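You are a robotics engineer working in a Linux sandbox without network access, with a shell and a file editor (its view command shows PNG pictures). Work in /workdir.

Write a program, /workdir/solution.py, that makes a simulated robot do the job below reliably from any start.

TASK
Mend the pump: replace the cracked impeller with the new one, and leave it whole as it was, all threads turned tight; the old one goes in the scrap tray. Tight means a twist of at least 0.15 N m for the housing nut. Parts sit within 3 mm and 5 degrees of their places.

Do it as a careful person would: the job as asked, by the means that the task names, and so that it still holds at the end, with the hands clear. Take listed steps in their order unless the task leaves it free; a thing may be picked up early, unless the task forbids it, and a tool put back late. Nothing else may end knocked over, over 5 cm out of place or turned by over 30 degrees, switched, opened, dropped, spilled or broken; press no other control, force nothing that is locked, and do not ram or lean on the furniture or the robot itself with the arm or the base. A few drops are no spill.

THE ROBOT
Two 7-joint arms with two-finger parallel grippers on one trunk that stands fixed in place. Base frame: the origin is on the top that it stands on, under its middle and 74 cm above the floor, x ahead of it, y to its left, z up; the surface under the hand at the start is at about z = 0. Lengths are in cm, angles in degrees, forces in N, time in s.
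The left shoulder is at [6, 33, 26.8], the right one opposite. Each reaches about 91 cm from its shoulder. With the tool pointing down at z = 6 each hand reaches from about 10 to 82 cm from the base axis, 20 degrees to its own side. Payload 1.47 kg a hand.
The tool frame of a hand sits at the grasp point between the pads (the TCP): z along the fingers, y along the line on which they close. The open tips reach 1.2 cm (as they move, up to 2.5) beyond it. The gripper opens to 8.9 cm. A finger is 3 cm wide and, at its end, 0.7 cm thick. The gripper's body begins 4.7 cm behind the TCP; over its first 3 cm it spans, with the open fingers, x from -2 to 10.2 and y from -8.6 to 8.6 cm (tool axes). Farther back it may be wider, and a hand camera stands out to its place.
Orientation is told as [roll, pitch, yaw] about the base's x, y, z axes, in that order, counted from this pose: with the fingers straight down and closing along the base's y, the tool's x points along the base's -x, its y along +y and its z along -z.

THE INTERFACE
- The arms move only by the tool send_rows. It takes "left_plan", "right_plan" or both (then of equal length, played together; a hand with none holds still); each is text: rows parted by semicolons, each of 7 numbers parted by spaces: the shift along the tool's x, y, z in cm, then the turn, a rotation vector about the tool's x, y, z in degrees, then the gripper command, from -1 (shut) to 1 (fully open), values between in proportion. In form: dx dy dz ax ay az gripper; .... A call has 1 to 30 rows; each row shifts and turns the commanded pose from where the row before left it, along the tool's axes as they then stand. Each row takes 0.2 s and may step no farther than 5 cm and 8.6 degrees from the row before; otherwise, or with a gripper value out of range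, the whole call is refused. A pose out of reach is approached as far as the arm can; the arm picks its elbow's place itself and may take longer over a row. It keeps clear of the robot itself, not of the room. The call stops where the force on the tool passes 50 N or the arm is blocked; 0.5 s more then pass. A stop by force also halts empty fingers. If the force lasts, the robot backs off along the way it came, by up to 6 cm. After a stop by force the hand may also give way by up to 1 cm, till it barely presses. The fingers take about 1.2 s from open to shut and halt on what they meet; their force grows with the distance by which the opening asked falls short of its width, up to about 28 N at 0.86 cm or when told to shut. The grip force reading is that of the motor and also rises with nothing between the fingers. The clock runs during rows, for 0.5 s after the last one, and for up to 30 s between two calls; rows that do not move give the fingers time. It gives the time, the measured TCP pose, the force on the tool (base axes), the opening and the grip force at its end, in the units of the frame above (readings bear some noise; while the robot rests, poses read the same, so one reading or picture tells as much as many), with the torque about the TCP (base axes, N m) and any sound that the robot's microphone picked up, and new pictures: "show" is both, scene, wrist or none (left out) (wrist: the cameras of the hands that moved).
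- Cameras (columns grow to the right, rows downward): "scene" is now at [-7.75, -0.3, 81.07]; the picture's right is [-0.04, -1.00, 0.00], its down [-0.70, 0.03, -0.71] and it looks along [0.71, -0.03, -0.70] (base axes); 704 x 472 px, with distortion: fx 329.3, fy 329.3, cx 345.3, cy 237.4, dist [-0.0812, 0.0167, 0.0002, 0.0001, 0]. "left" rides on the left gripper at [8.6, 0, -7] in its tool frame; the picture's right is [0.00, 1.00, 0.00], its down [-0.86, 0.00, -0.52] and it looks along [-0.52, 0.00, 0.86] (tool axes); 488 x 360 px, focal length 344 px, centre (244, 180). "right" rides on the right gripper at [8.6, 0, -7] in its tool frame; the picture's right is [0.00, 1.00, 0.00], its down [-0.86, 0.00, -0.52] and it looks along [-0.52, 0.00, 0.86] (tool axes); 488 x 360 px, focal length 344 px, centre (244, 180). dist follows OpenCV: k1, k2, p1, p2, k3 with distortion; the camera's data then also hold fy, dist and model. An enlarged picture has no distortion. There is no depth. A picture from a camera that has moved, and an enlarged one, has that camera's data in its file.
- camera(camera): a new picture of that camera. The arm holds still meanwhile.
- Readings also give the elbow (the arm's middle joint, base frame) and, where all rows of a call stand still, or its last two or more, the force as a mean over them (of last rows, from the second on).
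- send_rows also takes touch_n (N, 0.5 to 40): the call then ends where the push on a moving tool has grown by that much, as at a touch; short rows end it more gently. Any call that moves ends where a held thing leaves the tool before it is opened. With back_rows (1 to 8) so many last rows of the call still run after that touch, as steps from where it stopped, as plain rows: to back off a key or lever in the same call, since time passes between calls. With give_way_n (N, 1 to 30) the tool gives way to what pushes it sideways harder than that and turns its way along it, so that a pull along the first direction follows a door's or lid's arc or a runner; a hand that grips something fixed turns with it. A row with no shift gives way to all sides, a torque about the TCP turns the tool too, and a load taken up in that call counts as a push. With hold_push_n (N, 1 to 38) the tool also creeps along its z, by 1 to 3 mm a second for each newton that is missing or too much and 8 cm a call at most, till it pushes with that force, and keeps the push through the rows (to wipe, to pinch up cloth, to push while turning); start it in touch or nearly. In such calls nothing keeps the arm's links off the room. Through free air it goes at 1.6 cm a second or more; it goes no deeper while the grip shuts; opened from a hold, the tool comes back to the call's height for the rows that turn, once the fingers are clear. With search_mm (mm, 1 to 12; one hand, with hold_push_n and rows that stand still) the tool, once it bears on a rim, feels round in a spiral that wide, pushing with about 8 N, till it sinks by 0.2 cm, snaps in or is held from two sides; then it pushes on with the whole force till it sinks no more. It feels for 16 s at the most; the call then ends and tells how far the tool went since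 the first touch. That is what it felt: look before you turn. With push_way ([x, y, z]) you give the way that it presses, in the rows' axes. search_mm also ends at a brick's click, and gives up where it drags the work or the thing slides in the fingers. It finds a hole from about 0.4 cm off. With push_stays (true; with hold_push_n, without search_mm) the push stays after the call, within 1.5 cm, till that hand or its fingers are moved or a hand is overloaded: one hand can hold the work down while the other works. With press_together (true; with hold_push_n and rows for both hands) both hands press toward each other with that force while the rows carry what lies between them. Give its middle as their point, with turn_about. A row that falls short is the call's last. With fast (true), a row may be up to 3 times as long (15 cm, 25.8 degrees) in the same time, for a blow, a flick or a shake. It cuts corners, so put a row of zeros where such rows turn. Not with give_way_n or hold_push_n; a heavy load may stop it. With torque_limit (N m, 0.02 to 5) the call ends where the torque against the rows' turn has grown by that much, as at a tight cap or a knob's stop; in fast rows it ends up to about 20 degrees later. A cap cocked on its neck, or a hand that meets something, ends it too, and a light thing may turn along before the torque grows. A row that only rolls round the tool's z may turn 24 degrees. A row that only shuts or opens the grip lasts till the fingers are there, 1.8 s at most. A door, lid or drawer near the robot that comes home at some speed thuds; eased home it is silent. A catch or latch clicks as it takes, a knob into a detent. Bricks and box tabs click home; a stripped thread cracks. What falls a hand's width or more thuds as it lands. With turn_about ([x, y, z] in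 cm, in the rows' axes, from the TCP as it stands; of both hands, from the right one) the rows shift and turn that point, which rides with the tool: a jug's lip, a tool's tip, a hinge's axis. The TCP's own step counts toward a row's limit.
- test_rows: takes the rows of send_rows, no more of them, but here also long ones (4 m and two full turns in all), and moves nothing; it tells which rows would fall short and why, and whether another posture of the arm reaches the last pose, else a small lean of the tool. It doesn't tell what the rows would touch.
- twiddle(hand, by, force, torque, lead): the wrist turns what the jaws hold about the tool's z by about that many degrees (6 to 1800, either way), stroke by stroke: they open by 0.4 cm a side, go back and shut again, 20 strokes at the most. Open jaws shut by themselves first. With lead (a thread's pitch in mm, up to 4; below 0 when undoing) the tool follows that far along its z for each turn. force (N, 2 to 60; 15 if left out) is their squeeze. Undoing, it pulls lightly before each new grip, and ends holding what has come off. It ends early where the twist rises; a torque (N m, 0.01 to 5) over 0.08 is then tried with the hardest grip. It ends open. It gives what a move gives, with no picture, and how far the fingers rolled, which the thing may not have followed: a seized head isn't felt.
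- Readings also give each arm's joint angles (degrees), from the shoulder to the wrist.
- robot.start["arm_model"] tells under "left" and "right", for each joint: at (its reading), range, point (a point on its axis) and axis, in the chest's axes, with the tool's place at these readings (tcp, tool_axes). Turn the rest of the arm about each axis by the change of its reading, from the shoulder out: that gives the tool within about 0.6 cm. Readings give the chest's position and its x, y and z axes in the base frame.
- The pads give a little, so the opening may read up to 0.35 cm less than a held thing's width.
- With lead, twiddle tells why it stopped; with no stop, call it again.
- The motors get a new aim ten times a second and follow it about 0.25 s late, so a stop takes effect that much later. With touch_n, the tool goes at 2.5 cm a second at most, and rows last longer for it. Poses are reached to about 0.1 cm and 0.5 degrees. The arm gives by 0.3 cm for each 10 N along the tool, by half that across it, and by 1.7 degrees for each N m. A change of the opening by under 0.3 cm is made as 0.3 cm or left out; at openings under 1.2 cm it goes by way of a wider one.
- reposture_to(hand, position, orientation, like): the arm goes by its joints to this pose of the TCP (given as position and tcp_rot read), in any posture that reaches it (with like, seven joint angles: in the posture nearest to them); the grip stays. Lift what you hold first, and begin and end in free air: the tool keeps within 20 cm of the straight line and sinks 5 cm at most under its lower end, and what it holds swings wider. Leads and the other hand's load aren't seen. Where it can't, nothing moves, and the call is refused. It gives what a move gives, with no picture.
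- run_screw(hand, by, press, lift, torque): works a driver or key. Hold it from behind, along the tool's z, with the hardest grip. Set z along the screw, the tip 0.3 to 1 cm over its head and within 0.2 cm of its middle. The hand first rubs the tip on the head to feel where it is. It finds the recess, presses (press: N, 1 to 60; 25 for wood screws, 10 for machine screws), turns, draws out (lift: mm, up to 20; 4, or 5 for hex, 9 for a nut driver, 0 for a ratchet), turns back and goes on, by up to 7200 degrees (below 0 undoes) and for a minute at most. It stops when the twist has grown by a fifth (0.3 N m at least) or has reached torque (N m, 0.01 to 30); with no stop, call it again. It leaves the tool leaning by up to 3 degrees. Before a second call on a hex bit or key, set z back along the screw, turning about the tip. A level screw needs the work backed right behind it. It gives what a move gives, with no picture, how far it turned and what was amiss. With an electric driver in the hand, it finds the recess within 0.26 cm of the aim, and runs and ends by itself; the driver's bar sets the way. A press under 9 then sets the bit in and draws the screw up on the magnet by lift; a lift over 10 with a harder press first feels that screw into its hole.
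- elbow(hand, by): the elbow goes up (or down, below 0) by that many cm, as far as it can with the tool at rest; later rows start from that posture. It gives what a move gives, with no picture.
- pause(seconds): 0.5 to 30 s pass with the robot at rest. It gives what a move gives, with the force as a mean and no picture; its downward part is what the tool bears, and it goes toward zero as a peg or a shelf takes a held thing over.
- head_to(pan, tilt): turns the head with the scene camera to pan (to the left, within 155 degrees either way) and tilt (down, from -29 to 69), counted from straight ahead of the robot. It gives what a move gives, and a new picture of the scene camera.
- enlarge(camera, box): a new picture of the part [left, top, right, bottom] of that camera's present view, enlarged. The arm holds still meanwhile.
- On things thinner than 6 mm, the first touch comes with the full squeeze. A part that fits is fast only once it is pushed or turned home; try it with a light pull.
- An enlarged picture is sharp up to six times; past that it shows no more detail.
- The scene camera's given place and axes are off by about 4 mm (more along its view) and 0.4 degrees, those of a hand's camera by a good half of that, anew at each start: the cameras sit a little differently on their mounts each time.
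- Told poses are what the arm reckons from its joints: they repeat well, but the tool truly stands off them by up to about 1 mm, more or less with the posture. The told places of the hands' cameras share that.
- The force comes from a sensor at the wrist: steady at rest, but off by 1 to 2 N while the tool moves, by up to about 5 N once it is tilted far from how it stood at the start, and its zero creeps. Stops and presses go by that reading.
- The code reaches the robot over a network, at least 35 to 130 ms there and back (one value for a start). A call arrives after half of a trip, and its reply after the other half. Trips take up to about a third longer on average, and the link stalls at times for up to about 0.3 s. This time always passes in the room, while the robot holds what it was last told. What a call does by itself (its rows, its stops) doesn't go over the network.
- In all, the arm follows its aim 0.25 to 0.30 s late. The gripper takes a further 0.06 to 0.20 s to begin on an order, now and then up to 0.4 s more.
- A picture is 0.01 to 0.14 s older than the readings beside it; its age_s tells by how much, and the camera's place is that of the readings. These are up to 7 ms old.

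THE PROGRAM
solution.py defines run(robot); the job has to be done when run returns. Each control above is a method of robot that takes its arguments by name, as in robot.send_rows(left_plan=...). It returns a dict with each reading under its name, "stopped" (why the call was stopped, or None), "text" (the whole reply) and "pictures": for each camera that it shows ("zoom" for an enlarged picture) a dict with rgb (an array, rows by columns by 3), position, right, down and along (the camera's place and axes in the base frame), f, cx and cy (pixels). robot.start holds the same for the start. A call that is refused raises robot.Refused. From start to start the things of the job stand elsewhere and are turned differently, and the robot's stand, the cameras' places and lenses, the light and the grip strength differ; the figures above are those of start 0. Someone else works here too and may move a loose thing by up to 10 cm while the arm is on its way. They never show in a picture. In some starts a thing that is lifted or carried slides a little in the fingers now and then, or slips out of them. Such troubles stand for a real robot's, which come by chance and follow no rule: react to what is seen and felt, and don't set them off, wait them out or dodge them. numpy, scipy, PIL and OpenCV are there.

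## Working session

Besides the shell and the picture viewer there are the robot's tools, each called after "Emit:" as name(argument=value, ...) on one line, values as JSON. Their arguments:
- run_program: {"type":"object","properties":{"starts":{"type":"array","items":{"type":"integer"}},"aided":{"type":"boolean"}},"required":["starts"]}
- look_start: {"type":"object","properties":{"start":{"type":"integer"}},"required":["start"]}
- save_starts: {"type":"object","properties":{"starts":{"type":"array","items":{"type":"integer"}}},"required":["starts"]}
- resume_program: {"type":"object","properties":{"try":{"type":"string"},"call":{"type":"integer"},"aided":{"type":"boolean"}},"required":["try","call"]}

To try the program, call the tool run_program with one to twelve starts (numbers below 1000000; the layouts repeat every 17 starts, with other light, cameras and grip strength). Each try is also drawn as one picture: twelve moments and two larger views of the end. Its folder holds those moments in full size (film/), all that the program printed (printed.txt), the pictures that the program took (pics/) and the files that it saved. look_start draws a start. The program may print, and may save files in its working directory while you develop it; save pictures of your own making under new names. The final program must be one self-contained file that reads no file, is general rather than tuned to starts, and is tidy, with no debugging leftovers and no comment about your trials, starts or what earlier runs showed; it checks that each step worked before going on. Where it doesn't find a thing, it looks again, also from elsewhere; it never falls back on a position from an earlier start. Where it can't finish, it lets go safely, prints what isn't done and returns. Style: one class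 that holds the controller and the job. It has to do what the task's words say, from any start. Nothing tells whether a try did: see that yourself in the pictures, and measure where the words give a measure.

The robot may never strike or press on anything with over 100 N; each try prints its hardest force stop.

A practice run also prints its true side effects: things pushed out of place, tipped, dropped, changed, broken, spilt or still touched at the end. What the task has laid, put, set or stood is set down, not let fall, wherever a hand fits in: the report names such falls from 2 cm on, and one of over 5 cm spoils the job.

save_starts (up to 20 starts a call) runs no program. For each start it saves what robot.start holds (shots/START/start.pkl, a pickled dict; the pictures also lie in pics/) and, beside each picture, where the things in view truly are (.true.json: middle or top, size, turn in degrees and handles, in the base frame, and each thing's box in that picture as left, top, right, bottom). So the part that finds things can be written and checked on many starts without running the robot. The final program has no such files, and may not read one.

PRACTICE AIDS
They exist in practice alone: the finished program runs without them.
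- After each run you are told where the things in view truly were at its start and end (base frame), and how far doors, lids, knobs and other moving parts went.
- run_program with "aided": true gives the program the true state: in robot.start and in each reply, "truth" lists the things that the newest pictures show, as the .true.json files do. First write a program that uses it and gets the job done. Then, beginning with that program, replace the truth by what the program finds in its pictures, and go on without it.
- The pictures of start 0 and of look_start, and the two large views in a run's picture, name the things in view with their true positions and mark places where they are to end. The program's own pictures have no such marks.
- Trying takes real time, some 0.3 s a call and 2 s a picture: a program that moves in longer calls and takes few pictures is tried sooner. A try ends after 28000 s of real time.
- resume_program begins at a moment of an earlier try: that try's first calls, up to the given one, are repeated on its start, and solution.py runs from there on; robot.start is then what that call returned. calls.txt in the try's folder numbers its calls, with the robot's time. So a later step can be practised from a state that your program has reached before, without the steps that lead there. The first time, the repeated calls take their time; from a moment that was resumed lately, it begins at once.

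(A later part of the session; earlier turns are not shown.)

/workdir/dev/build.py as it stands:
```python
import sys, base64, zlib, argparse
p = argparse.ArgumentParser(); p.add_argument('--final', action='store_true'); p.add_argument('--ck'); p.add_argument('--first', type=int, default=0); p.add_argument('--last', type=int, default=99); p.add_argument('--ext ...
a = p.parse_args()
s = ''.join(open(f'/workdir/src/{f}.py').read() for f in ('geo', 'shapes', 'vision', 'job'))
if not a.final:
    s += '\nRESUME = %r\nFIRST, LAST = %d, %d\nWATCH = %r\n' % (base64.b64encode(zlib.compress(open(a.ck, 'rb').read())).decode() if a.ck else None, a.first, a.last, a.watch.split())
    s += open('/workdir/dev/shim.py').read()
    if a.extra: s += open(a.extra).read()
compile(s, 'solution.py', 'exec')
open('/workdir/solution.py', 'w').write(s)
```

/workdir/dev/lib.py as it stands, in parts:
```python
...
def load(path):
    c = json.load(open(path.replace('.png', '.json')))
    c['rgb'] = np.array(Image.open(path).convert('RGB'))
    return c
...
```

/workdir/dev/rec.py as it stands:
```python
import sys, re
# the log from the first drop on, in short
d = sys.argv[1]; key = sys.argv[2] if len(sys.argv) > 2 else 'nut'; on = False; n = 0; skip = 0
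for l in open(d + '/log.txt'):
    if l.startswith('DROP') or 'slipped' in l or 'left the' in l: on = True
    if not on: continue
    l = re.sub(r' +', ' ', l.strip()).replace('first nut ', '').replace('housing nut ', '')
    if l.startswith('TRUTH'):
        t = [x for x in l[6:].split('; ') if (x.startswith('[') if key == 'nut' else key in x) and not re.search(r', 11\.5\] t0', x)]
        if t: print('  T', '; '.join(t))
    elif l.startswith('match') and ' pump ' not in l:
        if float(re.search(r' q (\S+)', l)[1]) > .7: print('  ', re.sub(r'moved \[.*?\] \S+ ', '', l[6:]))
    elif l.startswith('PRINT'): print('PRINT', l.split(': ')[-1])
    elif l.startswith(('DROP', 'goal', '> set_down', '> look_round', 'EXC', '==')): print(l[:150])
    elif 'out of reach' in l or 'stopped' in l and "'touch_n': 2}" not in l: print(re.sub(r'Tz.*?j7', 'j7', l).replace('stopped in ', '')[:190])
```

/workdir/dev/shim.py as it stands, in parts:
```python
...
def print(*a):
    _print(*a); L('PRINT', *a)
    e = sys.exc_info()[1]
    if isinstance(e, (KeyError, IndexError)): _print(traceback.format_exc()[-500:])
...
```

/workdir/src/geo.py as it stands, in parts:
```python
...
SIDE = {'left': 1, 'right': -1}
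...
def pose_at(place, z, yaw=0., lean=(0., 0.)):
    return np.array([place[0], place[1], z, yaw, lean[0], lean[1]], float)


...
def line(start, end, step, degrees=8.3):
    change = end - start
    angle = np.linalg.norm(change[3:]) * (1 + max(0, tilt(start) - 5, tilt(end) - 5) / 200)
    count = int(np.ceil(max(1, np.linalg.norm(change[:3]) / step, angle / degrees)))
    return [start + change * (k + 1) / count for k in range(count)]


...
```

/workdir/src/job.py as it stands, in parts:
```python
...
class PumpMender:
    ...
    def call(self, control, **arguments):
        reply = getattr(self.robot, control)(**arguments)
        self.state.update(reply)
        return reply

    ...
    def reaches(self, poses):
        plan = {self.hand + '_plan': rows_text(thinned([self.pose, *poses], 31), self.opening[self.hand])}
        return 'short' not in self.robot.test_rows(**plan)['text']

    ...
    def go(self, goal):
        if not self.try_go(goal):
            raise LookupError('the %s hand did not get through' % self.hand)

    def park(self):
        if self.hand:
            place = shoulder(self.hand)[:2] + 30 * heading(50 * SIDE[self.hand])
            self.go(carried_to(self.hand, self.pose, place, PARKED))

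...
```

```bash
cd /workdir && for s in 139 105 210; do echo "== $s"; n=$(grep -n "did not get through" runs/031_start$s/log.txt | sed -n "$([ $s = 210 ] && echo 2 || echo 1)p" | cut -d: -f1); sed -n "$((n-9)),$((n+2))p" runs/031_start$s/log.txt | grep -v TRUTH | cut -c1-420; done
```

```text
== 139
   test ['left hand would fall short: row 1, 2, 3, 4, 5, 6, 7, 8, 9, 10, 11 (row 1: the arm would meet the other arm; short by 0.0 cm and 7.0 degrees; another posture of the arm reaches the last pose)']
   test ['left hand would fall short: row 1, 2, 3, 4, 5 (row 1: the arm would meet the other arm; short by 1.7 cm and 0.0 degrees; another posture of the arm reaches the last pose)']
   test ['left hand would fall short: row 1 (row 1: the arm would meet the other arm; short by 1.7 cm and 0.0 degrees; another posture of the arm reaches the last pose)']
   test ['left hand would fall short: row 1, 2, 3, 4, 5, 6, 7, 8, 9, 10, 11 (row 1: the arm would meet the other arm; short by 0.0 cm and 7.0 degrees; another posture of the arm reaches the last pose)']
    goal [ 23.57 -16.14  13.7   30.01   0.     0.  ] cost 4.244
> see_pump 30.014
   test ['left hand would fall short: row 1, 2 (row 1: the arm would meet the other arm; short by 1.7 cm and 0.0 degrees; another posture of the arm reaches the last pose)']
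   test ['left hand would fall short: row 1 (row 1: the arm would meet the other arm; short by 1.7 cm and 0.0 degrees; another posture of the arm reaches the last pose)']
   test ['left hand would fall short: row 1, 2, 3, 4, 5, 6, 7, 8, 9, 10, 11, 21 (row 1: the arm would meet the other arm; short by 0.0 cm and 7.0 degrees; another posture of the arm reaches the last pose)']
PRINT To run the second nut down: the left hand did not get through.
> choose pump 109.674 0.0
   test ['left hand would fall short: row 1, 2, 3, 4, 5, 6, 7, 8, 9, 10, 11, 12 (row 1: the arm would meet the other arm; short by 1.7 cm and 0.0 degrees; another posture of the arm reaches the last pose)']
== 105
   test ['left hand would fall short: row 1, 2, 3, 4, 5, 6, 7, 8, 9, 10, 11 (row 1: the arm would meet the other arm; short by 0.0 cm and 7.0 degrees; another posture of the arm reaches the last pose)']
   test ['left hand would fall short: row 1, 2, 3, 4, 5 (row 1: the arm would meet the other arm; short by 1.8 cm and 0.0 degrees; another posture of the arm reaches the last pose)']
   test ['left hand would fall short: row 1 (row 1: the arm would meet the other arm; short by 1.8 cm and 0.0 degrees; another posture of the arm reaches the last pose)']
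   test ['left hand would fall short: row 1, 2, 3, 4, 5, 6, 7, 8, 9, 10, 11 (row 1: the arm would meet the other arm; short by 0.0 cm and 7.0 degrees; another posture of the arm reaches the last pose)']
    goal [ 23.77 -15.97  13.7   30.17   0.     0.  ] cost 3.996
> see_pump 30.169
   test ['left hand would fall short: row 1 (row 1: the arm would meet the other arm; short by 1.8 cm and 0.0 degrees; another posture of the arm reaches the last pose)']
   test ['left hand would fall short: row 1 (row 1: the arm would meet the other arm; short by 1.8 cm and 0.0 degrees; another posture of the arm reaches the last pose)']
   test ['left hand would fall short: row 1, 2, 3, 4, 5, 6, 7, 8, 9, 10, 11, 12, 13, 14 (row 1: the arm would meet the other arm; short by 0.0 cm and 7.0 degrees; another posture of the arm reaches the last pos']
PRINT To run the second nut down: the left hand did not get through.
> choose pump 109.94 0.0
   test ['left hand would fall short: row 1, 2, 3, 4, 5, 6, 7, 8, 9, 10, 11, 12 (row 1: the arm would meet the other arm; short by 1.8 cm and 0.0 degrees; another posture of the arm reaches the last pose)']
== 210
   993 send 1345.9 l [23.25, -24.2, 14.58] [0.0, 0.1, -156.0] F [-1.0, -0.3, -0.5] Tz 0.0 w 3.36 j7 114.0   ['left hand out of reach, approached as far as the arm can: row 1 (row 1: the arm would meet the other arm; short by 0.6 cm and 0.0 degrees)']
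> check_seated third nut
> choose pump 106.79 0.0
   test ['left hand would fall short: row 1, 2, 3, 4, 5 (row 1: the arm would meet the other arm; short by 2.7 cm and 0.0 degrees; another posture of the arm reaches the last pose)']
   test ['left hand would fall short: row 1, 2 (row 1: the arm would meet the other arm; short by 2.7 cm and 0.0 degrees; another posture of the arm reaches the last pose)']
    goal [ 23.25 -24.18  13.7  212.29   0.     0.  ] cost 0.0
> see_pump 212.288
   test ['left hand would fall short: row 1, 2 (row 1: the arm would meet the other arm; short by 2.7 cm and 0.0 degrees; another posture of the arm reaches the last pose)']
   test ['left hand would fall short: row 1, 2 (row 1: the arm would meet the other arm; short by 2.7 cm and 0.0 degrees; another posture of the arm reaches the last pose)']
PRINT To screw the third nut tight: the left hand did not get through.
> choose pump 106.79 0.0
   test ['left hand would fall short: row 1, 2, 3, 4, 5 (row 1: the arm would meet the other arm; short by 2.7 cm and 0.0 degrees; another posture of the arm reaches the last pose)']
```

View /workdir/runs/031_start139/film.png

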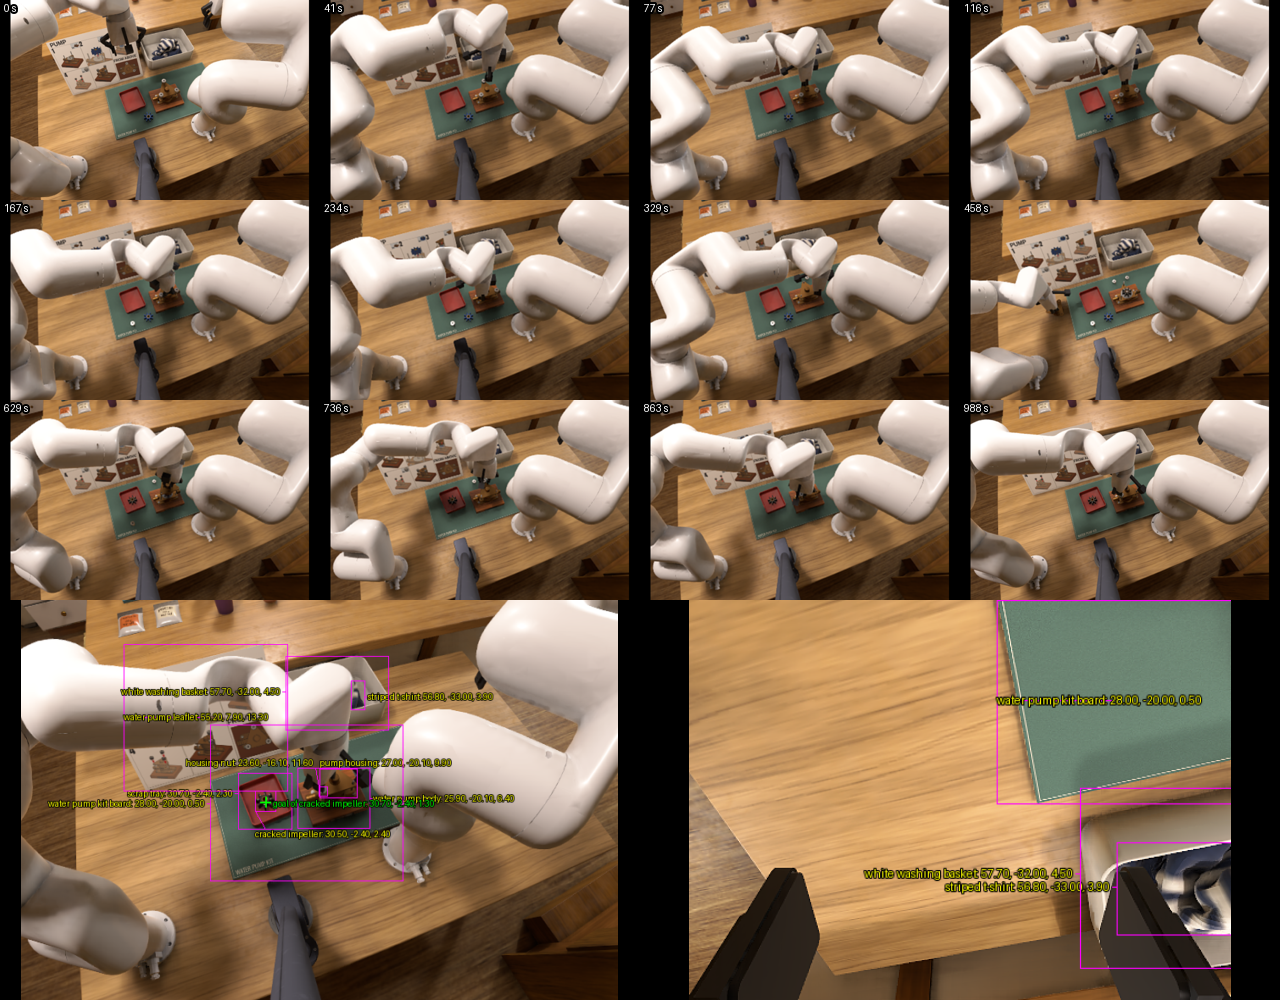

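```bash
cd /workdir && python3 - <<'E'
import pickle,glob
s=pickle.load(open(sorted(glob.glob('shots/*/start.pkl'))[0],'rb'))
print(s['arm_model']['right']); print([k for k in s])
E
grep -n " r \[" runs/031_start139/log.txt | head -3 | cut -c1-200; cat runs/031_start139/calls.txt | head -3; n=$(grep -n "PRINT" runs/031_start139/log.txt | head -1 | cut -d: -f1); head -$n runs/031_start139/log.txt | grep " send " | tail -4 | cut -c1-200
```

```text
{'at': [64.53, -29.15, -25.29, 118.52, -12.03, 88.29, -137.53], 'range': [[-175.0, 175.0], [-116.0, 118.0], [-175.0, 175.0], [-3.0, 181.0], [-175.0, 175.0], [-95.0, 178.0], [-175.0, 175.0]], 'point': [[6.0, -33.0, 0.0], [6.0, -33.0, 0.0], [-0.14, -45.89, 25.59], [3.67, -43.11, 27.9], [30.18, -21.03, 34.45], [30.18, -21.03, 34.45], [35.78, -15.9, 24.75]], 'axis': [[0.0, 0.0, 1.0], [-0.9028, 0.43, 0.0], [-0.2094, -0.4398, 0.8733], [-0.6559, 0.7256, 0.2081], [0.7372, 0.675, -0.0301], [-0.6753, 0.7375, -0.0001], [-0.0001, -0.0003, -1.0]], 'slides': [False, False, False, False, False, False, False], 'tcp': [35.78, -15.9, 9.77], 'tool_axes': [[-1.0, -0.0001, 0.0001], [-0.0001, 1.0, -0.0003], [-0.0001, -0.0003, -1.0]]}
['stopped', 'text', 'clock', 'left_position', 'left_tcp_rot', 'left_wrist_force', 'left_wrist_torque', 'left_width', 'left_gripper_force', 'left_joint angles', 'left_elbow', 'right_position', 'right_tcp_rot', 'right_wrist_force', 'right_wrist_torque', 'right_width', 'right_gripper_force', 'right_joint angles', 'right_elbow', 'chest position', 'chest axes', 'head pan, tilt', 'pictures', 'arm_model']
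3:   4 send 8.1 r [25.28, -55.97, 32.97] [0.0, -0.1, -14.9] F [0.0, -0.1, 0.1] Tz 0.0 w 8.88 j7 138.6   
5:   6 send 9.4 r [25.31, -55.96, 33.02] [0.0, -0.1, -14.9] F [0.0, 0.0, 0.1] Tz 0.0 w 8.88 j7 138.6   
9:   11 send 12.8 r [25.29, -56.0, 32.99] [0.0, -0.1, -14.9] F [-0.1, -0.1, 0.1] Tz 0.0 w 8.88 j7 138.6   
1 0.1 s test_rows
2 5.7 s send_rows
3 5.8 s test_rows
   653 send 953.6 l [23.54, -16.09, 13.64] [0.0, 0.1, -35.6] F [-0.9, -1.0, 0.2] Tz -0.04 w 2.16 j7 -128.2 foot -0.06  
   654 send 954.8 l [23.56, -16.14, 13.66] [0.0, 0.1, 34.6] F [-0.5, -2.1, 0.3] Tz -0.01 w 2.16 j7 -63.4 foot -0.04  
   655 send 956.1 l [23.56, -16.14, 13.66] [0.0, 0.1, 34.6] F [-0.8, -1.1, 0.1] Tz 0.01 w 3.36 j7 -63.3   
   656 send 957.3 l [23.59, -16.14, 18.19] [0.0, 0.1, 34.6] F [-0.9, -1.2, -0.1] Tz 0.01 w 3.36 j7 -65.9   
```

```bash
cd /workdir && cat > /tmp/y.py <<'E'
def DRIVE(m):
    print('start', m.state['right_joint angles'], m.state['left_joint angles'])
    for m.hand in SIDE: m.park()
    print('parked', m.state['right_joint angles'], m.state['left_joint angles'])
    m.call('head_to', pan=-20, tilt=60)
    m.hand = 'left'
    m.go(pose_at((32, -10), 24, 107))
    def freedom():
        out = []
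        for place in ((23.7, -24), (23.7, -16), (26,-20)):
          for z in (13.7, 22):
            ok = []
            for yaw in range(-45, 270, 22):
                g = pose_at(place, z, yaw); a = pose_at((32, -10), 24, yaw)
                ok.append('+' if m.reaches(line(m.pose, a, 4) + line(a, g, 4)) else '-')
            out.append(''.join(ok))
        return out
    print(freedom())
    j = np.array(m.state['right_joint angles'])
    for j1 in (60, 20, -20, -50):
        like = j + [j1 - j[0], 0, j[0] - j1, 0, 0, 0, 0]
        try:
            r = m.call('reposture_to', hand='right', position=m.state['right_position'], orientation=m.state['right_tcp_rot'], like=[float(x) for x in like])
        except Exception as e: print(j1, e); continue
        m.call('camera', camera='scene')
        print(j1, m.state['right_joint angles'], m.state['right_elbow'], freedom())
E
python3 dev/build.py --extra /tmp/y.py
```

```text
(no output)
```

Emit:
run_program(starts=[139], aided=true)

```text
start 139: the program ran to its end; ended at 75 s after 465 calls; force stops 0; side effects: none; picture: runs/032_start139/film.png
truly, at the start (base frame, cm): impeller middle [18.7, -7.6, 2.0], turned 93.0 degrees; pump housing middle [27.2, -20.0, 9.9], turned -90.0 degrees; housing nut middle [30.6, -20.0, 11.5], turned -90.0 degrees; housing nut middle [23.7, -16.0, 11.5], turned -90.0 degrees; housing nut middle [23.7, -24.0, 11.5], turned -90.0 degrees; scrap tray top [30.8, -2.4, 1.3], turned 5.0 degrees; scrap tray middle [30.8, -2.4, 2.3], turned 5.0 degrees; water pump leaflet middle [55.2, 7.9, 13.3], turned -91.0 degrees; water pump body middle [26.0, -20.0, 6.4], turned -90.0 degrees; water pump kit board middle [28.0, -20.0, 0.5], turned -90.0 degrees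; striped t-shirt middle [56.8, -33.0, 3.9], its own corners (two of the hem, then the upper outer ends) [[64.9, -33.5, 0.6], [57.3, -35.3, 0.5], [55.2, -23.2, 0.5], [62.9, -40.3, 0.7]], the middle of its top edge [47.8, -27.7, 0.5], 17% lying open; white washing basket middle [57.7, -32.0, 4.5], turned -90.0 degrees
truly, at the end (base frame, cm): impeller middle [18.7, -7.6, 2.0], turned 93.0 degrees; pump housing middle [27.2, -20.0, 9.9], turned -90.0 degrees; housing nut middle [30.6, -20.0, 11.5], turned -90.0 degrees; housing nut middle [23.7, -16.0, 11.5], turned -90.0 degrees; housing nut middle [23.7, -24.0, 11.5], turned -90.0 degrees; scrap tray top [30.8, -2.4, 1.3], turned 5.0 degrees; scrap tray middle [30.8, -2.4, 2.3], turned 5.0 degrees; water pump body middle [26.0, -20.0, 6.4], turned -90.0 degrees; water pump kit board middle [28.0, -20.0, 0.5], turned -90.0 degrees; water pump leaflet middle [55.2, 7.9, 13.3], turned -91.0 degrees; striped t-shirt middle [56.8, -33.0, 3.9], its own corners (two of the hem, then the upper outer ends) [[64.9, -33.5, 0.6], [57.3, -35.3, 0.5], [55.2, -23.2, 0.5], [62.9, -40.3, 0.7]], the middle of its top edge [47.8, -27.7, 0.5], 17% lying open; white washing basket middle [57.7, -32.0, 4.5], turned -90.0 degrees
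start [-54.7, -34.2, 23.7, 121.2, 13.1, 90.6, 145.3] [48.4, 5.9, 1.9, 95.9, -0.2, 78.2, -129.7]
parked [-63.6, -35.7, 9.7, 131.5, 5.8, 83.8, 138.6] [-4.4, -43.0, -30.5, 130.2, -20.3, 88.8, -107.1]
['+++--++++++++++', '-+---+---+++++-', '+++++++++++++++', '++++-++++++++++', '+++++++++++++++', '+++--++++++++++']
60 [106.5, 37.2, -163.4, 131.4, 10.0, 84.5, 134.0] [3.51, -19.41, 53.21] ['+++++++++++++++', '+++++++++++++++', '+++++++++++++++', '+++++++++++++++', '+++++++++++++++', '+++++++++++++++']
20 [-10.1, -41.4, -27.2, 130.9, -17.6, 87.1, 164.7] [-10.0, -32.59, 51.92] ['+++++++++++++++', '+++++++++++++++', '+++++++++++++++', '+++++++++++++++', '+++++++++++++++', '+++++++++++++++']
-20 [-25.8, -37.3, -17.1, 131.4, -10.3, 84.7, 156.4] [-7.1, -28.42, 53.11] ['++--+++++++++++', '++--+++++++++++', '+++++++++++++++', '+++++++++++++++', '+++++++++++++++', '+++++++++++++++']
-50 [-51.6, -35.2, 1.2, 131.6, 0.8, 83.5, 144.2] [-1.71, -23.1, 53.8] ['++---++++++++++', '-----+---+++++-', '+++++++++++++++', '+++--++++++++++', '+++++++++++++++', '+++-+++++++++++']
end 65.3
```

```bash
cd /workdir && for s in 134 135 105; do echo "== $s"; n=$(grep -n "missed by" runs/031_start$s/log.txt | head -1 | cut -d: -f1); sed -n "$((n-19)),$((n))p" runs/031_start$s/log.txt | grep -v "^> \|test" | sed 's/TRUTH.*\(pump housing[^;]*\).*/T \1/; s/  */ /g' | cut -c1-200; done; grep "TRUTH" runs/031_start134/log.txt | tr ';' '\n' | grep "pump housing" | tr '\n' ' ' | sed 's/ *TRUTH//g; s/pump housing//g'
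```

```text
== 134
 goal [ 39.98 -11.06 15.91 -150. 0. 0. ] cost 0.0
 417 send 645.8 r [39.99, -11.02, 20.09] [0.1, -0.1, -150.0] F [-0.4, 0.0, 0.3] Tz 0.01 w 8.87 j7 -42.9 
 418 send 648.4 r [39.93, -11.01, 16.01] [0.1, -0.2, -150.0] F [-0.4, 0.0, 0.4] Tz 0.01 w 8.87 j7 -42.6 {'touch_n': 12} 
 match 48 housing r 3 [ 39.98 -11.03 0.91 -89.86 -0.17 -0.1 ] q 0.93 moved [-0.01 0.03 0. ] 0.2s n 1
 goal [ 39.96 -11.01 6.91 -149.86 -0.17 -0.1 ] cost 0.02
 422 send 651.3 r [39.92, -11.0, 12.39] [0.1, -0.1, -150.3] F [-0.5, -0.1, 0.3] Tz 0.01 w 4.35 j7 -42.0 {'touch_n': 12} 
 match 49 housing r 1 [ 40. -11.03 0.91 -89.87 -0.17 -0.1 ] q 0.97 moved [ 0.02 -0. 0. ] 0.2s n 1
 425 send 654.0 r [39.93, -10.98, 10.84] [0.3, 0.3, -149.8] F [-0.3, 0.0, 0.3] Tz 0.0 w 4.35 j7 -43.0 {'touch_n': 12} 
 426 send 656.1 r [40.03, -11.06, 7.21] [0.1, -0.2, -149.8] F [-0.6, 0.0, 0.3] Tz 0.0 w 4.35 j7 -44.5 {'touch_n': 6} 
 427 send 657.0 r [40.03, -11.04, 6.86] [0.0, -0.2, -149.9] F [-0.4, -0.1, 0.2] Tz 0.01 w 4.35 j7 -44.6 {'touch_n': 6} 
 428 send 658.4 r [40.03, -11.05, 6.85] [0.1, -0.2, -149.9] F [-0.4, -0.2, 0.2] Tz 0.01 w 0.0 j7 -44.6 
 429 send 660.1 r [40.03, -11.05, 6.84] [0.1, -0.2, -149.9] F [-0.3, -0.3, 0.1] Tz 0.01 w 4.39 j7 -44.6 
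 430 send 661.1 r [40.04, -11.02, 11.92] [0.1, -0.1, -149.9] F [-0.1, -0.5, 0.4] Tz 0.0 w 4.39 j7 -42.6 
PRINT To put the housing back: the housing was missed by the fingers.
== 135
 goal [33.95 23.02 14.97 90. 0. 0. ] cost 0.013
 373 send 548.8 l [34.06, 23.04, 20.1] [0.1, 0.0, 90.0] F [0.3, -0.2, 0.5] Tz 0.01 w 8.88 j7 -61.6 
 374 send 551.7 l [34.04, 22.98, 15.09] [0.1, -0.2, 90.0] F [0.3, -0.2, 0.7] Tz 0.01 w 8.88 j7 -61.6 {'touch_n': 12} 
 match 36 housing r 3 [ 33.94 22.97 -0.03 -89.62 0.27 -0.07] q 0.93 moved [-0. -0.05 0. ] 0.2s n 1
 goal [33.93 22.94 5.97 50.38 0.27 -0.07] cost 0.04
 378 send 554.2 l [33.93, 22.92, 20.0] [0.0, 0.0, 50.1] F [0.3, -0.4, 0.6] Tz 0.01 w 4.44 j7 -96.3 
 379 send 558.5 l [33.97, 22.91, 11.45] [0.1, -0.1, 50.2] F [0.3, -0.3, 0.9] Tz 0.01 w 4.44 j7 -96.8 {'touch_n': 12} 
 match 37 housing r 1 [ 33.96 22.99 -0.03 -89.96 0.27 -0.07] q 0.98 moved [0.02 0.01 0. ] 0.2s n 1
 382 send 560.2 l [33.99, 22.94, 9.93] [0.1, -0.1, 50.2] F [0.2, -0.4, 0.5] Tz 0.01 w 4.4 j7 -97.1 {'touch_n': 12} 
 383 send 562.2 l [33.9, 23.01, 6.29] [0.1, -0.1, 50.2] F [0.4, -0.3, 0.9] Tz 0.01 w 4.44 j7 -98.6 {'touch_n': 6} 
 384 send 563.2 l [33.94, 23.0, 6.0] [0.1, -0.1, 50.3] F [0.1, -0.2, 1.0] Tz 0.01 w 4.4 j7 -98.9 {'touch_n': 6} 
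 385 send 564.8 l [33.94, 22.98, 6.0] [0.2, -0.4, 50.2] F [0.2, -0.3, 0.9] Tz 0.01 w 0.0 j7 -98.3 
 386 send 566.3 l [33.94, 22.98, 6.0] [0.2, -0.4, 50.2] F [0.3, -0.3, 0.7] Tz 0.01 w 4.4 j7 -98.3 
 387 send 567.3 l [33.89, 23.0, 11.04] [0.1, -0.5, 50.2] F [0.3, -0.3, 0.5] Tz 0.0 w 4.4 j7 -96.6 
PRINT To put the housing back: the housing was missed by the fingers.
== 105
 goal [ 18.85 -7.51 15.9 120. 0. 0. ] cost 0.0
 332 send 498.2 l [18.9, -7.47, 19.98] [0.1, 0.1, 119.7] F [0.3, -0.5, 0.2] Tz 0.0 w 8.84 j7 11.5 
 333 send 501.6 l [18.87, -7.48, 15.9] [0.1, 0.1, 119.7] F [0.3, -0.2, 0.7] Tz 0.01 w 8.84 j7 11.7 {'touch_n': 12} 
 match 27 new impeller r 3 [18.7 -7.55 0.84 2.99 0.07 0.35] q 0.98 moved [-0.15 -0.04 -0.06] 0.1s n 1
 goal [ 18.72 -7.55 3.49 182.99 0.07 0.35] cost 1.074
 337 send 504.4 l [18.82, -7.57, 20.0] [0.1, -0.3, -176.9] F [-0.2, -0.2, 0.3] Tz 0.0 w 6.55 j7 74.3 
 338 send 509.7 l [18.75, -7.58, 8.99] [0.1, -0.3, -177.1] F [-0.1, 0.0, 0.4] Tz 0.01 w 6.55 j7 76.0 {'touch_n': 12} 
 match 28 new impeller r 1 [18.71 -7.58 0.85 2.91 0.1 0.2 ] q 1.00 moved [ 0.01 -0.03 0.01] 0.1s n 1
 341 send 511.4 l [18.74, -7.61, 7.51] [0.1, -0.3, -177.1] F [-0.2, -0.2, 0.6] Tz 0.0 w 6.55 j7 76.5 {'touch_n': 12} 
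 342 send 513.9 l [18.62, -7.57, 4.04] [0.1, -0.3, -177.2] F [-0.6, 0.2, 1.1] Tz -0.03 w 6.55 j7 76.2 {'touch_n': 6} ['stopped in row 3 (left hand): TOUCH']
 343 send 514.7 l [18.73, -7.49, 4.24] [-0.4, -0.2, -176.8] F [-0.3, 0.0, 0.6] Tz -0.01 w 6.55 j7 76.7 
 344 send 515.6 l [18.73, -7.51, 4.24] [-0.4, -0.2, -176.7] F [0.1, 0.0, 0.6] Tz 0.0 w 6.55 j7 76.8 
 345 send 516.6 l [18.8, -7.55, 8.53] [-0.5, -0.3, -176.7] F [0.2, -0.3, 0.7] Tz 0.01 w 6.55 j7 75.9 
PRINT To fit the new impeller: the new impeller was missed by the fingers.
  [60.0, -2.2, 9.9] t0 y-180.0  [60.0, -2.1, 9.9] t0 y-180.0  [60.0, -2.1, 12.6] t0 y-180.0  [40.0, -12.2, 3.3] t0 y-180.0  [37.3, -4.5, 3.3] t0 y-138.0 
```

```bash
cd /workdir && n=$(grep -n "missed by" runs/031_start134/log.txt | head -1 | cut -d: -f1); tail -n +$n runs/031_start134/log.txt | grep "match\|PRINT\|> look_round\|> survey\|stopped" | grep -v "match [0-9]* pump\| q 0\.[0-5]" | sed 's/moved \[[^]]*\]//; s/  */ /g; s/To put the housing back: the housing//' | cut -c1-150 | head -40
```

```text
PRINT  was missed by the fingers.
> look_round housing
 match 57 housing r 4.75 [59.63 -0.12 3.54 29.02 14.51 3.44] q 0.68 39.0s n 175
 match 61 housing r 4.75 [59.18 -1.21 3.63 29.48 -2.82 14.37] q 0.73 34.4s n 175
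 match 63 housing r 2 [61.53 -0.04 12.26 29.35 42.75 -0.28] q 0.72 26.3s n 175
 match 64 housing r 1 [60.85 -0.63 12.33 25.91 44.89 -0.98] q 0.61 0.2s n 1
 match 65 housing r 1 [ 60.96 -1.91 11.45 65.43 -15.02 -10.98] q 0.75 20.2s n 139
PRINT  is not where it was seen.
 match 69 housing r 3 [60.19 -1.55 4.06 29.67 -9.88 -2.01] q 0.60 30.0s n 175
 match 71 housing r 3 [59.8 -0.98 4.01 29.97 0.49 2.03] q 0.71 30.0s n 175
> look_round housing
 match 73 housing r 4.75 [60.64 -1.24 3.67 28.85 -7.82 -9.57] q 0.65 34.1s n 175
 match 75 housing r 4.75 [60.23 -0.94 4. 30.12 -0.88 -3.82] q 0.70 32.9s n 175
 match 76 housing r 2 [59.88 -0.77 4. 29.83 1.66 -0.58] q 0.72 0.2s n 1
 match 77 housing r 2 [ 63.42 -2.21 12.71 22.69 38.27 -21.85] q 0.67 27.6s n 175
 match 78 housing r 2 [60.02 -0.95 4.31 30.11 0.95 -1.49] q 0.77 0.2s n 1
 match 79 housing r 2 [ 62.53 2.69 12.73 30.72 -1.11 -42.95] q 0.69 28.1s n 175
 match 80 housing r 1 [60.07 -1.07 4.13 30.24 -0.17 -1.81] q 0.76 0.2s n 1
 match 81 housing r 1 [ 58.31 5.9 16.14 -10.9 89.75 3.64] q 0.73 25.7s n 175
 500 send 1072.7 r [59.83, -1.14, 12.26] [1.8, 0.4, -69.8] F [-2.6, -0.2, 6.2] Tz -0.01 w 3.43 j7 -103.7 {'touch_n': 6} ['stopped in row 3 (right hand
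PRINT  was missed by the fingers.
 match 83 housing r 0.6 [ 59.59 -1.73 8.32 -89.81 -5.6 0.34] q 0.67 0.8s n 4
 match 84 housing r 3 [59.97 -0.92 4.23 30.15 0.45 0.19] q 0.76 0.2s n 1
 match 85 housing r 3 [59.9 -0.82 3.19 30.13 -0.12 1.49] q 0.72 29.6s n 175
 match 86 housing r 1 [60.01 -0.94 4.28 29.99 -0.11 -0.66] q 0.72 0.2s n 1
 match 87 housing r 1 [57.07 -2.31 12.64 44.93 41.42 25.09] q 0.70 27.3s n 175
PRINT  is not where it was seen.
 match 89 housing r 0.6 [ 59.94 -1.02 7.13 -88.72 -2.08 1.87] q 0.61 0.8s n 4
PRINT  is on its seat.
 match 91 housing r 0.6 [ 59.98 -1.35 8.88 -89.93 2.36 0.11] q 0.65 0.9s n 4
PRINT  was missed by the fingers.
 match 98 housing r 3 [ 58.63 1.34 7.71 -90.13 -2. -2.85] q 0.60 0.2s n 1
 match 99 housing r 3 [ 60.29 -1.18 3.72 -90.1 -1.47 -2.54] q 0.74 31.3s n 175
 match 100 housing r 1 [ 60.39 -1.25 3.82 -90.28 -1.45 -2.32] q 0.74 0.2s n 1
 match 101 housing r 1 [ 55.78 0.02 14.41 -49.26 -88.33 15.47] q 0.69 27.4s n 175
 572 send 1269.9 r [59.45, -1.43, 11.64] [10.9, -4.5, -50.6] F [-1.1, -1.1, 1.1] Tz 0.0 w 4.39 j7 -123.0 {'touch_n': 6} ['stopped in row 3 (right hand
PRINT  was missed by the fingers.
 match 103 housing r 0.6 [ 59.57 -1.72 8.35 -89.7 -5.66 1.11] q 0.67 0.9s n 4
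 match 104 housing r 3 [ 59.98 -0.91 4.2 -89.97 0. -0.3 ] q 0.76 0.2s n 1
 match 105 housing r 3 [ 60.78 0.24 4.81 -95.29 34. -22.63] q 0.70 31.4s n 175
```

```bash
cd /workdir && for s in 108 135 137; do echo "== $s"; n=$(grep -n "slipped" runs/031_start$s/log.txt | head -1 | cut -d: -f1); sed -n "$((n-4)),$((n))p" runs/031_start$s/log.txt | grep " send " | tail -2 | sed 's/  */ /g' | cut -c1-220;  python3 dev/rec.py runs/031_start$s 2>/dev/null| grep -v "^goal\|TOUCH\|torque" | head -9 | cut -c1-150; done
```

```text
== 108
 264 send 399.2 l [37.99, -7.07, 9.52] [0.1, 0.0, 33.2] F [-0.2, 0.2, 0.5] Tz 0.01 w 2.12 j7 -89.9 foot -4.25 {'touch_n': 12} 
 265 send 401.1 l [38.0, -7.08, 6.02] [-0.1, -0.2, 32.7] F [-0.4, 0.4, 0.8] Tz 0.0 w 0.0 j7 -88.7 foot -7.75 {'touch_n': 2.5} ['stopped in row 8 (left hand): the held thing left the tool; the commanded pose is now the me
265 send 401.1 l [38.0, -7.08, 6.02] [-0.1, -0.2, 32.7] F [-0.4, 0.4, 0.8] j7 -88.7 foot -7.75 {'touch_n': 2.5} ['row 8 (left hand): the held thing le
PRINT the third nut slipped out of the fingers.
  T [38.0, -7.0, 1.9] t0 y56.0
   19 third nut r 3 [37.92 -7.06 0.9 28.2 0. 0. ] q 0.96 n 1
   20 third nut r 1 [37.93 -7.05 0.9 29.77 0. 0. ] q 1.00 n 1
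> set_down
  T [37.9, -7.0, 4.8] t0 y51.0
   21 third nut r 0.8 [37.89 -7.02 3.82 30.14 -0.64 0.97] q 1.00 n 3
== step 4 take off the housing call 289 clock 433.2
== 135
 750 send 1287.8 l [37.22, -22.4, 20.17] [-0.6, -0.4, 18.3] F [0.1, 0.2, 0.5] Tz 0.01 w 0.0 j7 -83.5 foot 6.50 ['heard: thud', 'stopped in row 6 (left hand): the held thing left the tool; the commanded pose is now the me
750 send 1287.8 l [37.22, -22.4, 20.17] [-0.6, -0.4, 18.3] F [0.1, 0.2, 0.5] j7 -83.5 foot 6.50 ['heard: thud', 'row 6 (left hand): the held thing lef
PRINT the second nut slipped out of the fingers.
  T [40.3, -13.6, 2.0] t90 y24.0
> look_round second nut
   126 second nut r 2.6 [ 40.66 -14.43 2. -7.81 -82.25 -36.54] q 0.95 n 34
   130 second nut r 2.6 [ 45.45 -36.37 1.1 6.68 -2.18 89.97] q 0.86 n 34
   135 second nut r 2 [ 40.69 -14.49 2. -7.38 -81.97 -37.16] q 0.94 n 1
   136 second nut r 1 [ 40.73 -14.4 2. -6.83 -81.61 -37.95] q 0.97 n 1
  T [40.3, -13.6, 4.9] t90 y24.0
== 137
 639 send 924.8 r [51.04, -1.23, 21.02] [-0.1, 0.1, 158.8] F [-0.2, 0.9, -0.4] Tz -0.01 w 0.0 j7 51.7 foot 7.26 ['heard: thud', 'stopped in row 10 (right hand): the held thing left the tool; the commanded pose is now the
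639 send 924.8 r [51.04, -1.23, 21.02] [-0.1, 0.1, 158.8] F [-0.2, 0.9, -0.4] j7 51.7 foot 7.26 ['heard: thud', 'row 10 (right hand): the held thing l
PRINT the second nut slipped out of the fingers.
  T [49.4, -1.3, 1.9] t0 y65.0
   86 second nut r 3 [49.36 -1.26 0.9 39.33 0. 0. ] q 0.98 n 1
   87 second nut r 1 [49.35 -1.25 0.9 40.87 0. 0. ] q 0.99 n 1
  T [49.4, -1.3, 4.8] t0 y66.0
   88 second nut r 0.8 [49.41 -1.23 3.83 43.4 0.13 1.13] q 0.98 n 3
  T [57.6, 0.7, 19.9] t0 y-144.0
   90 second nut r 0.8 [ 57.61 0.77 18.86 -162.22 -0.21 -0.99] q 0.99 n 3
```

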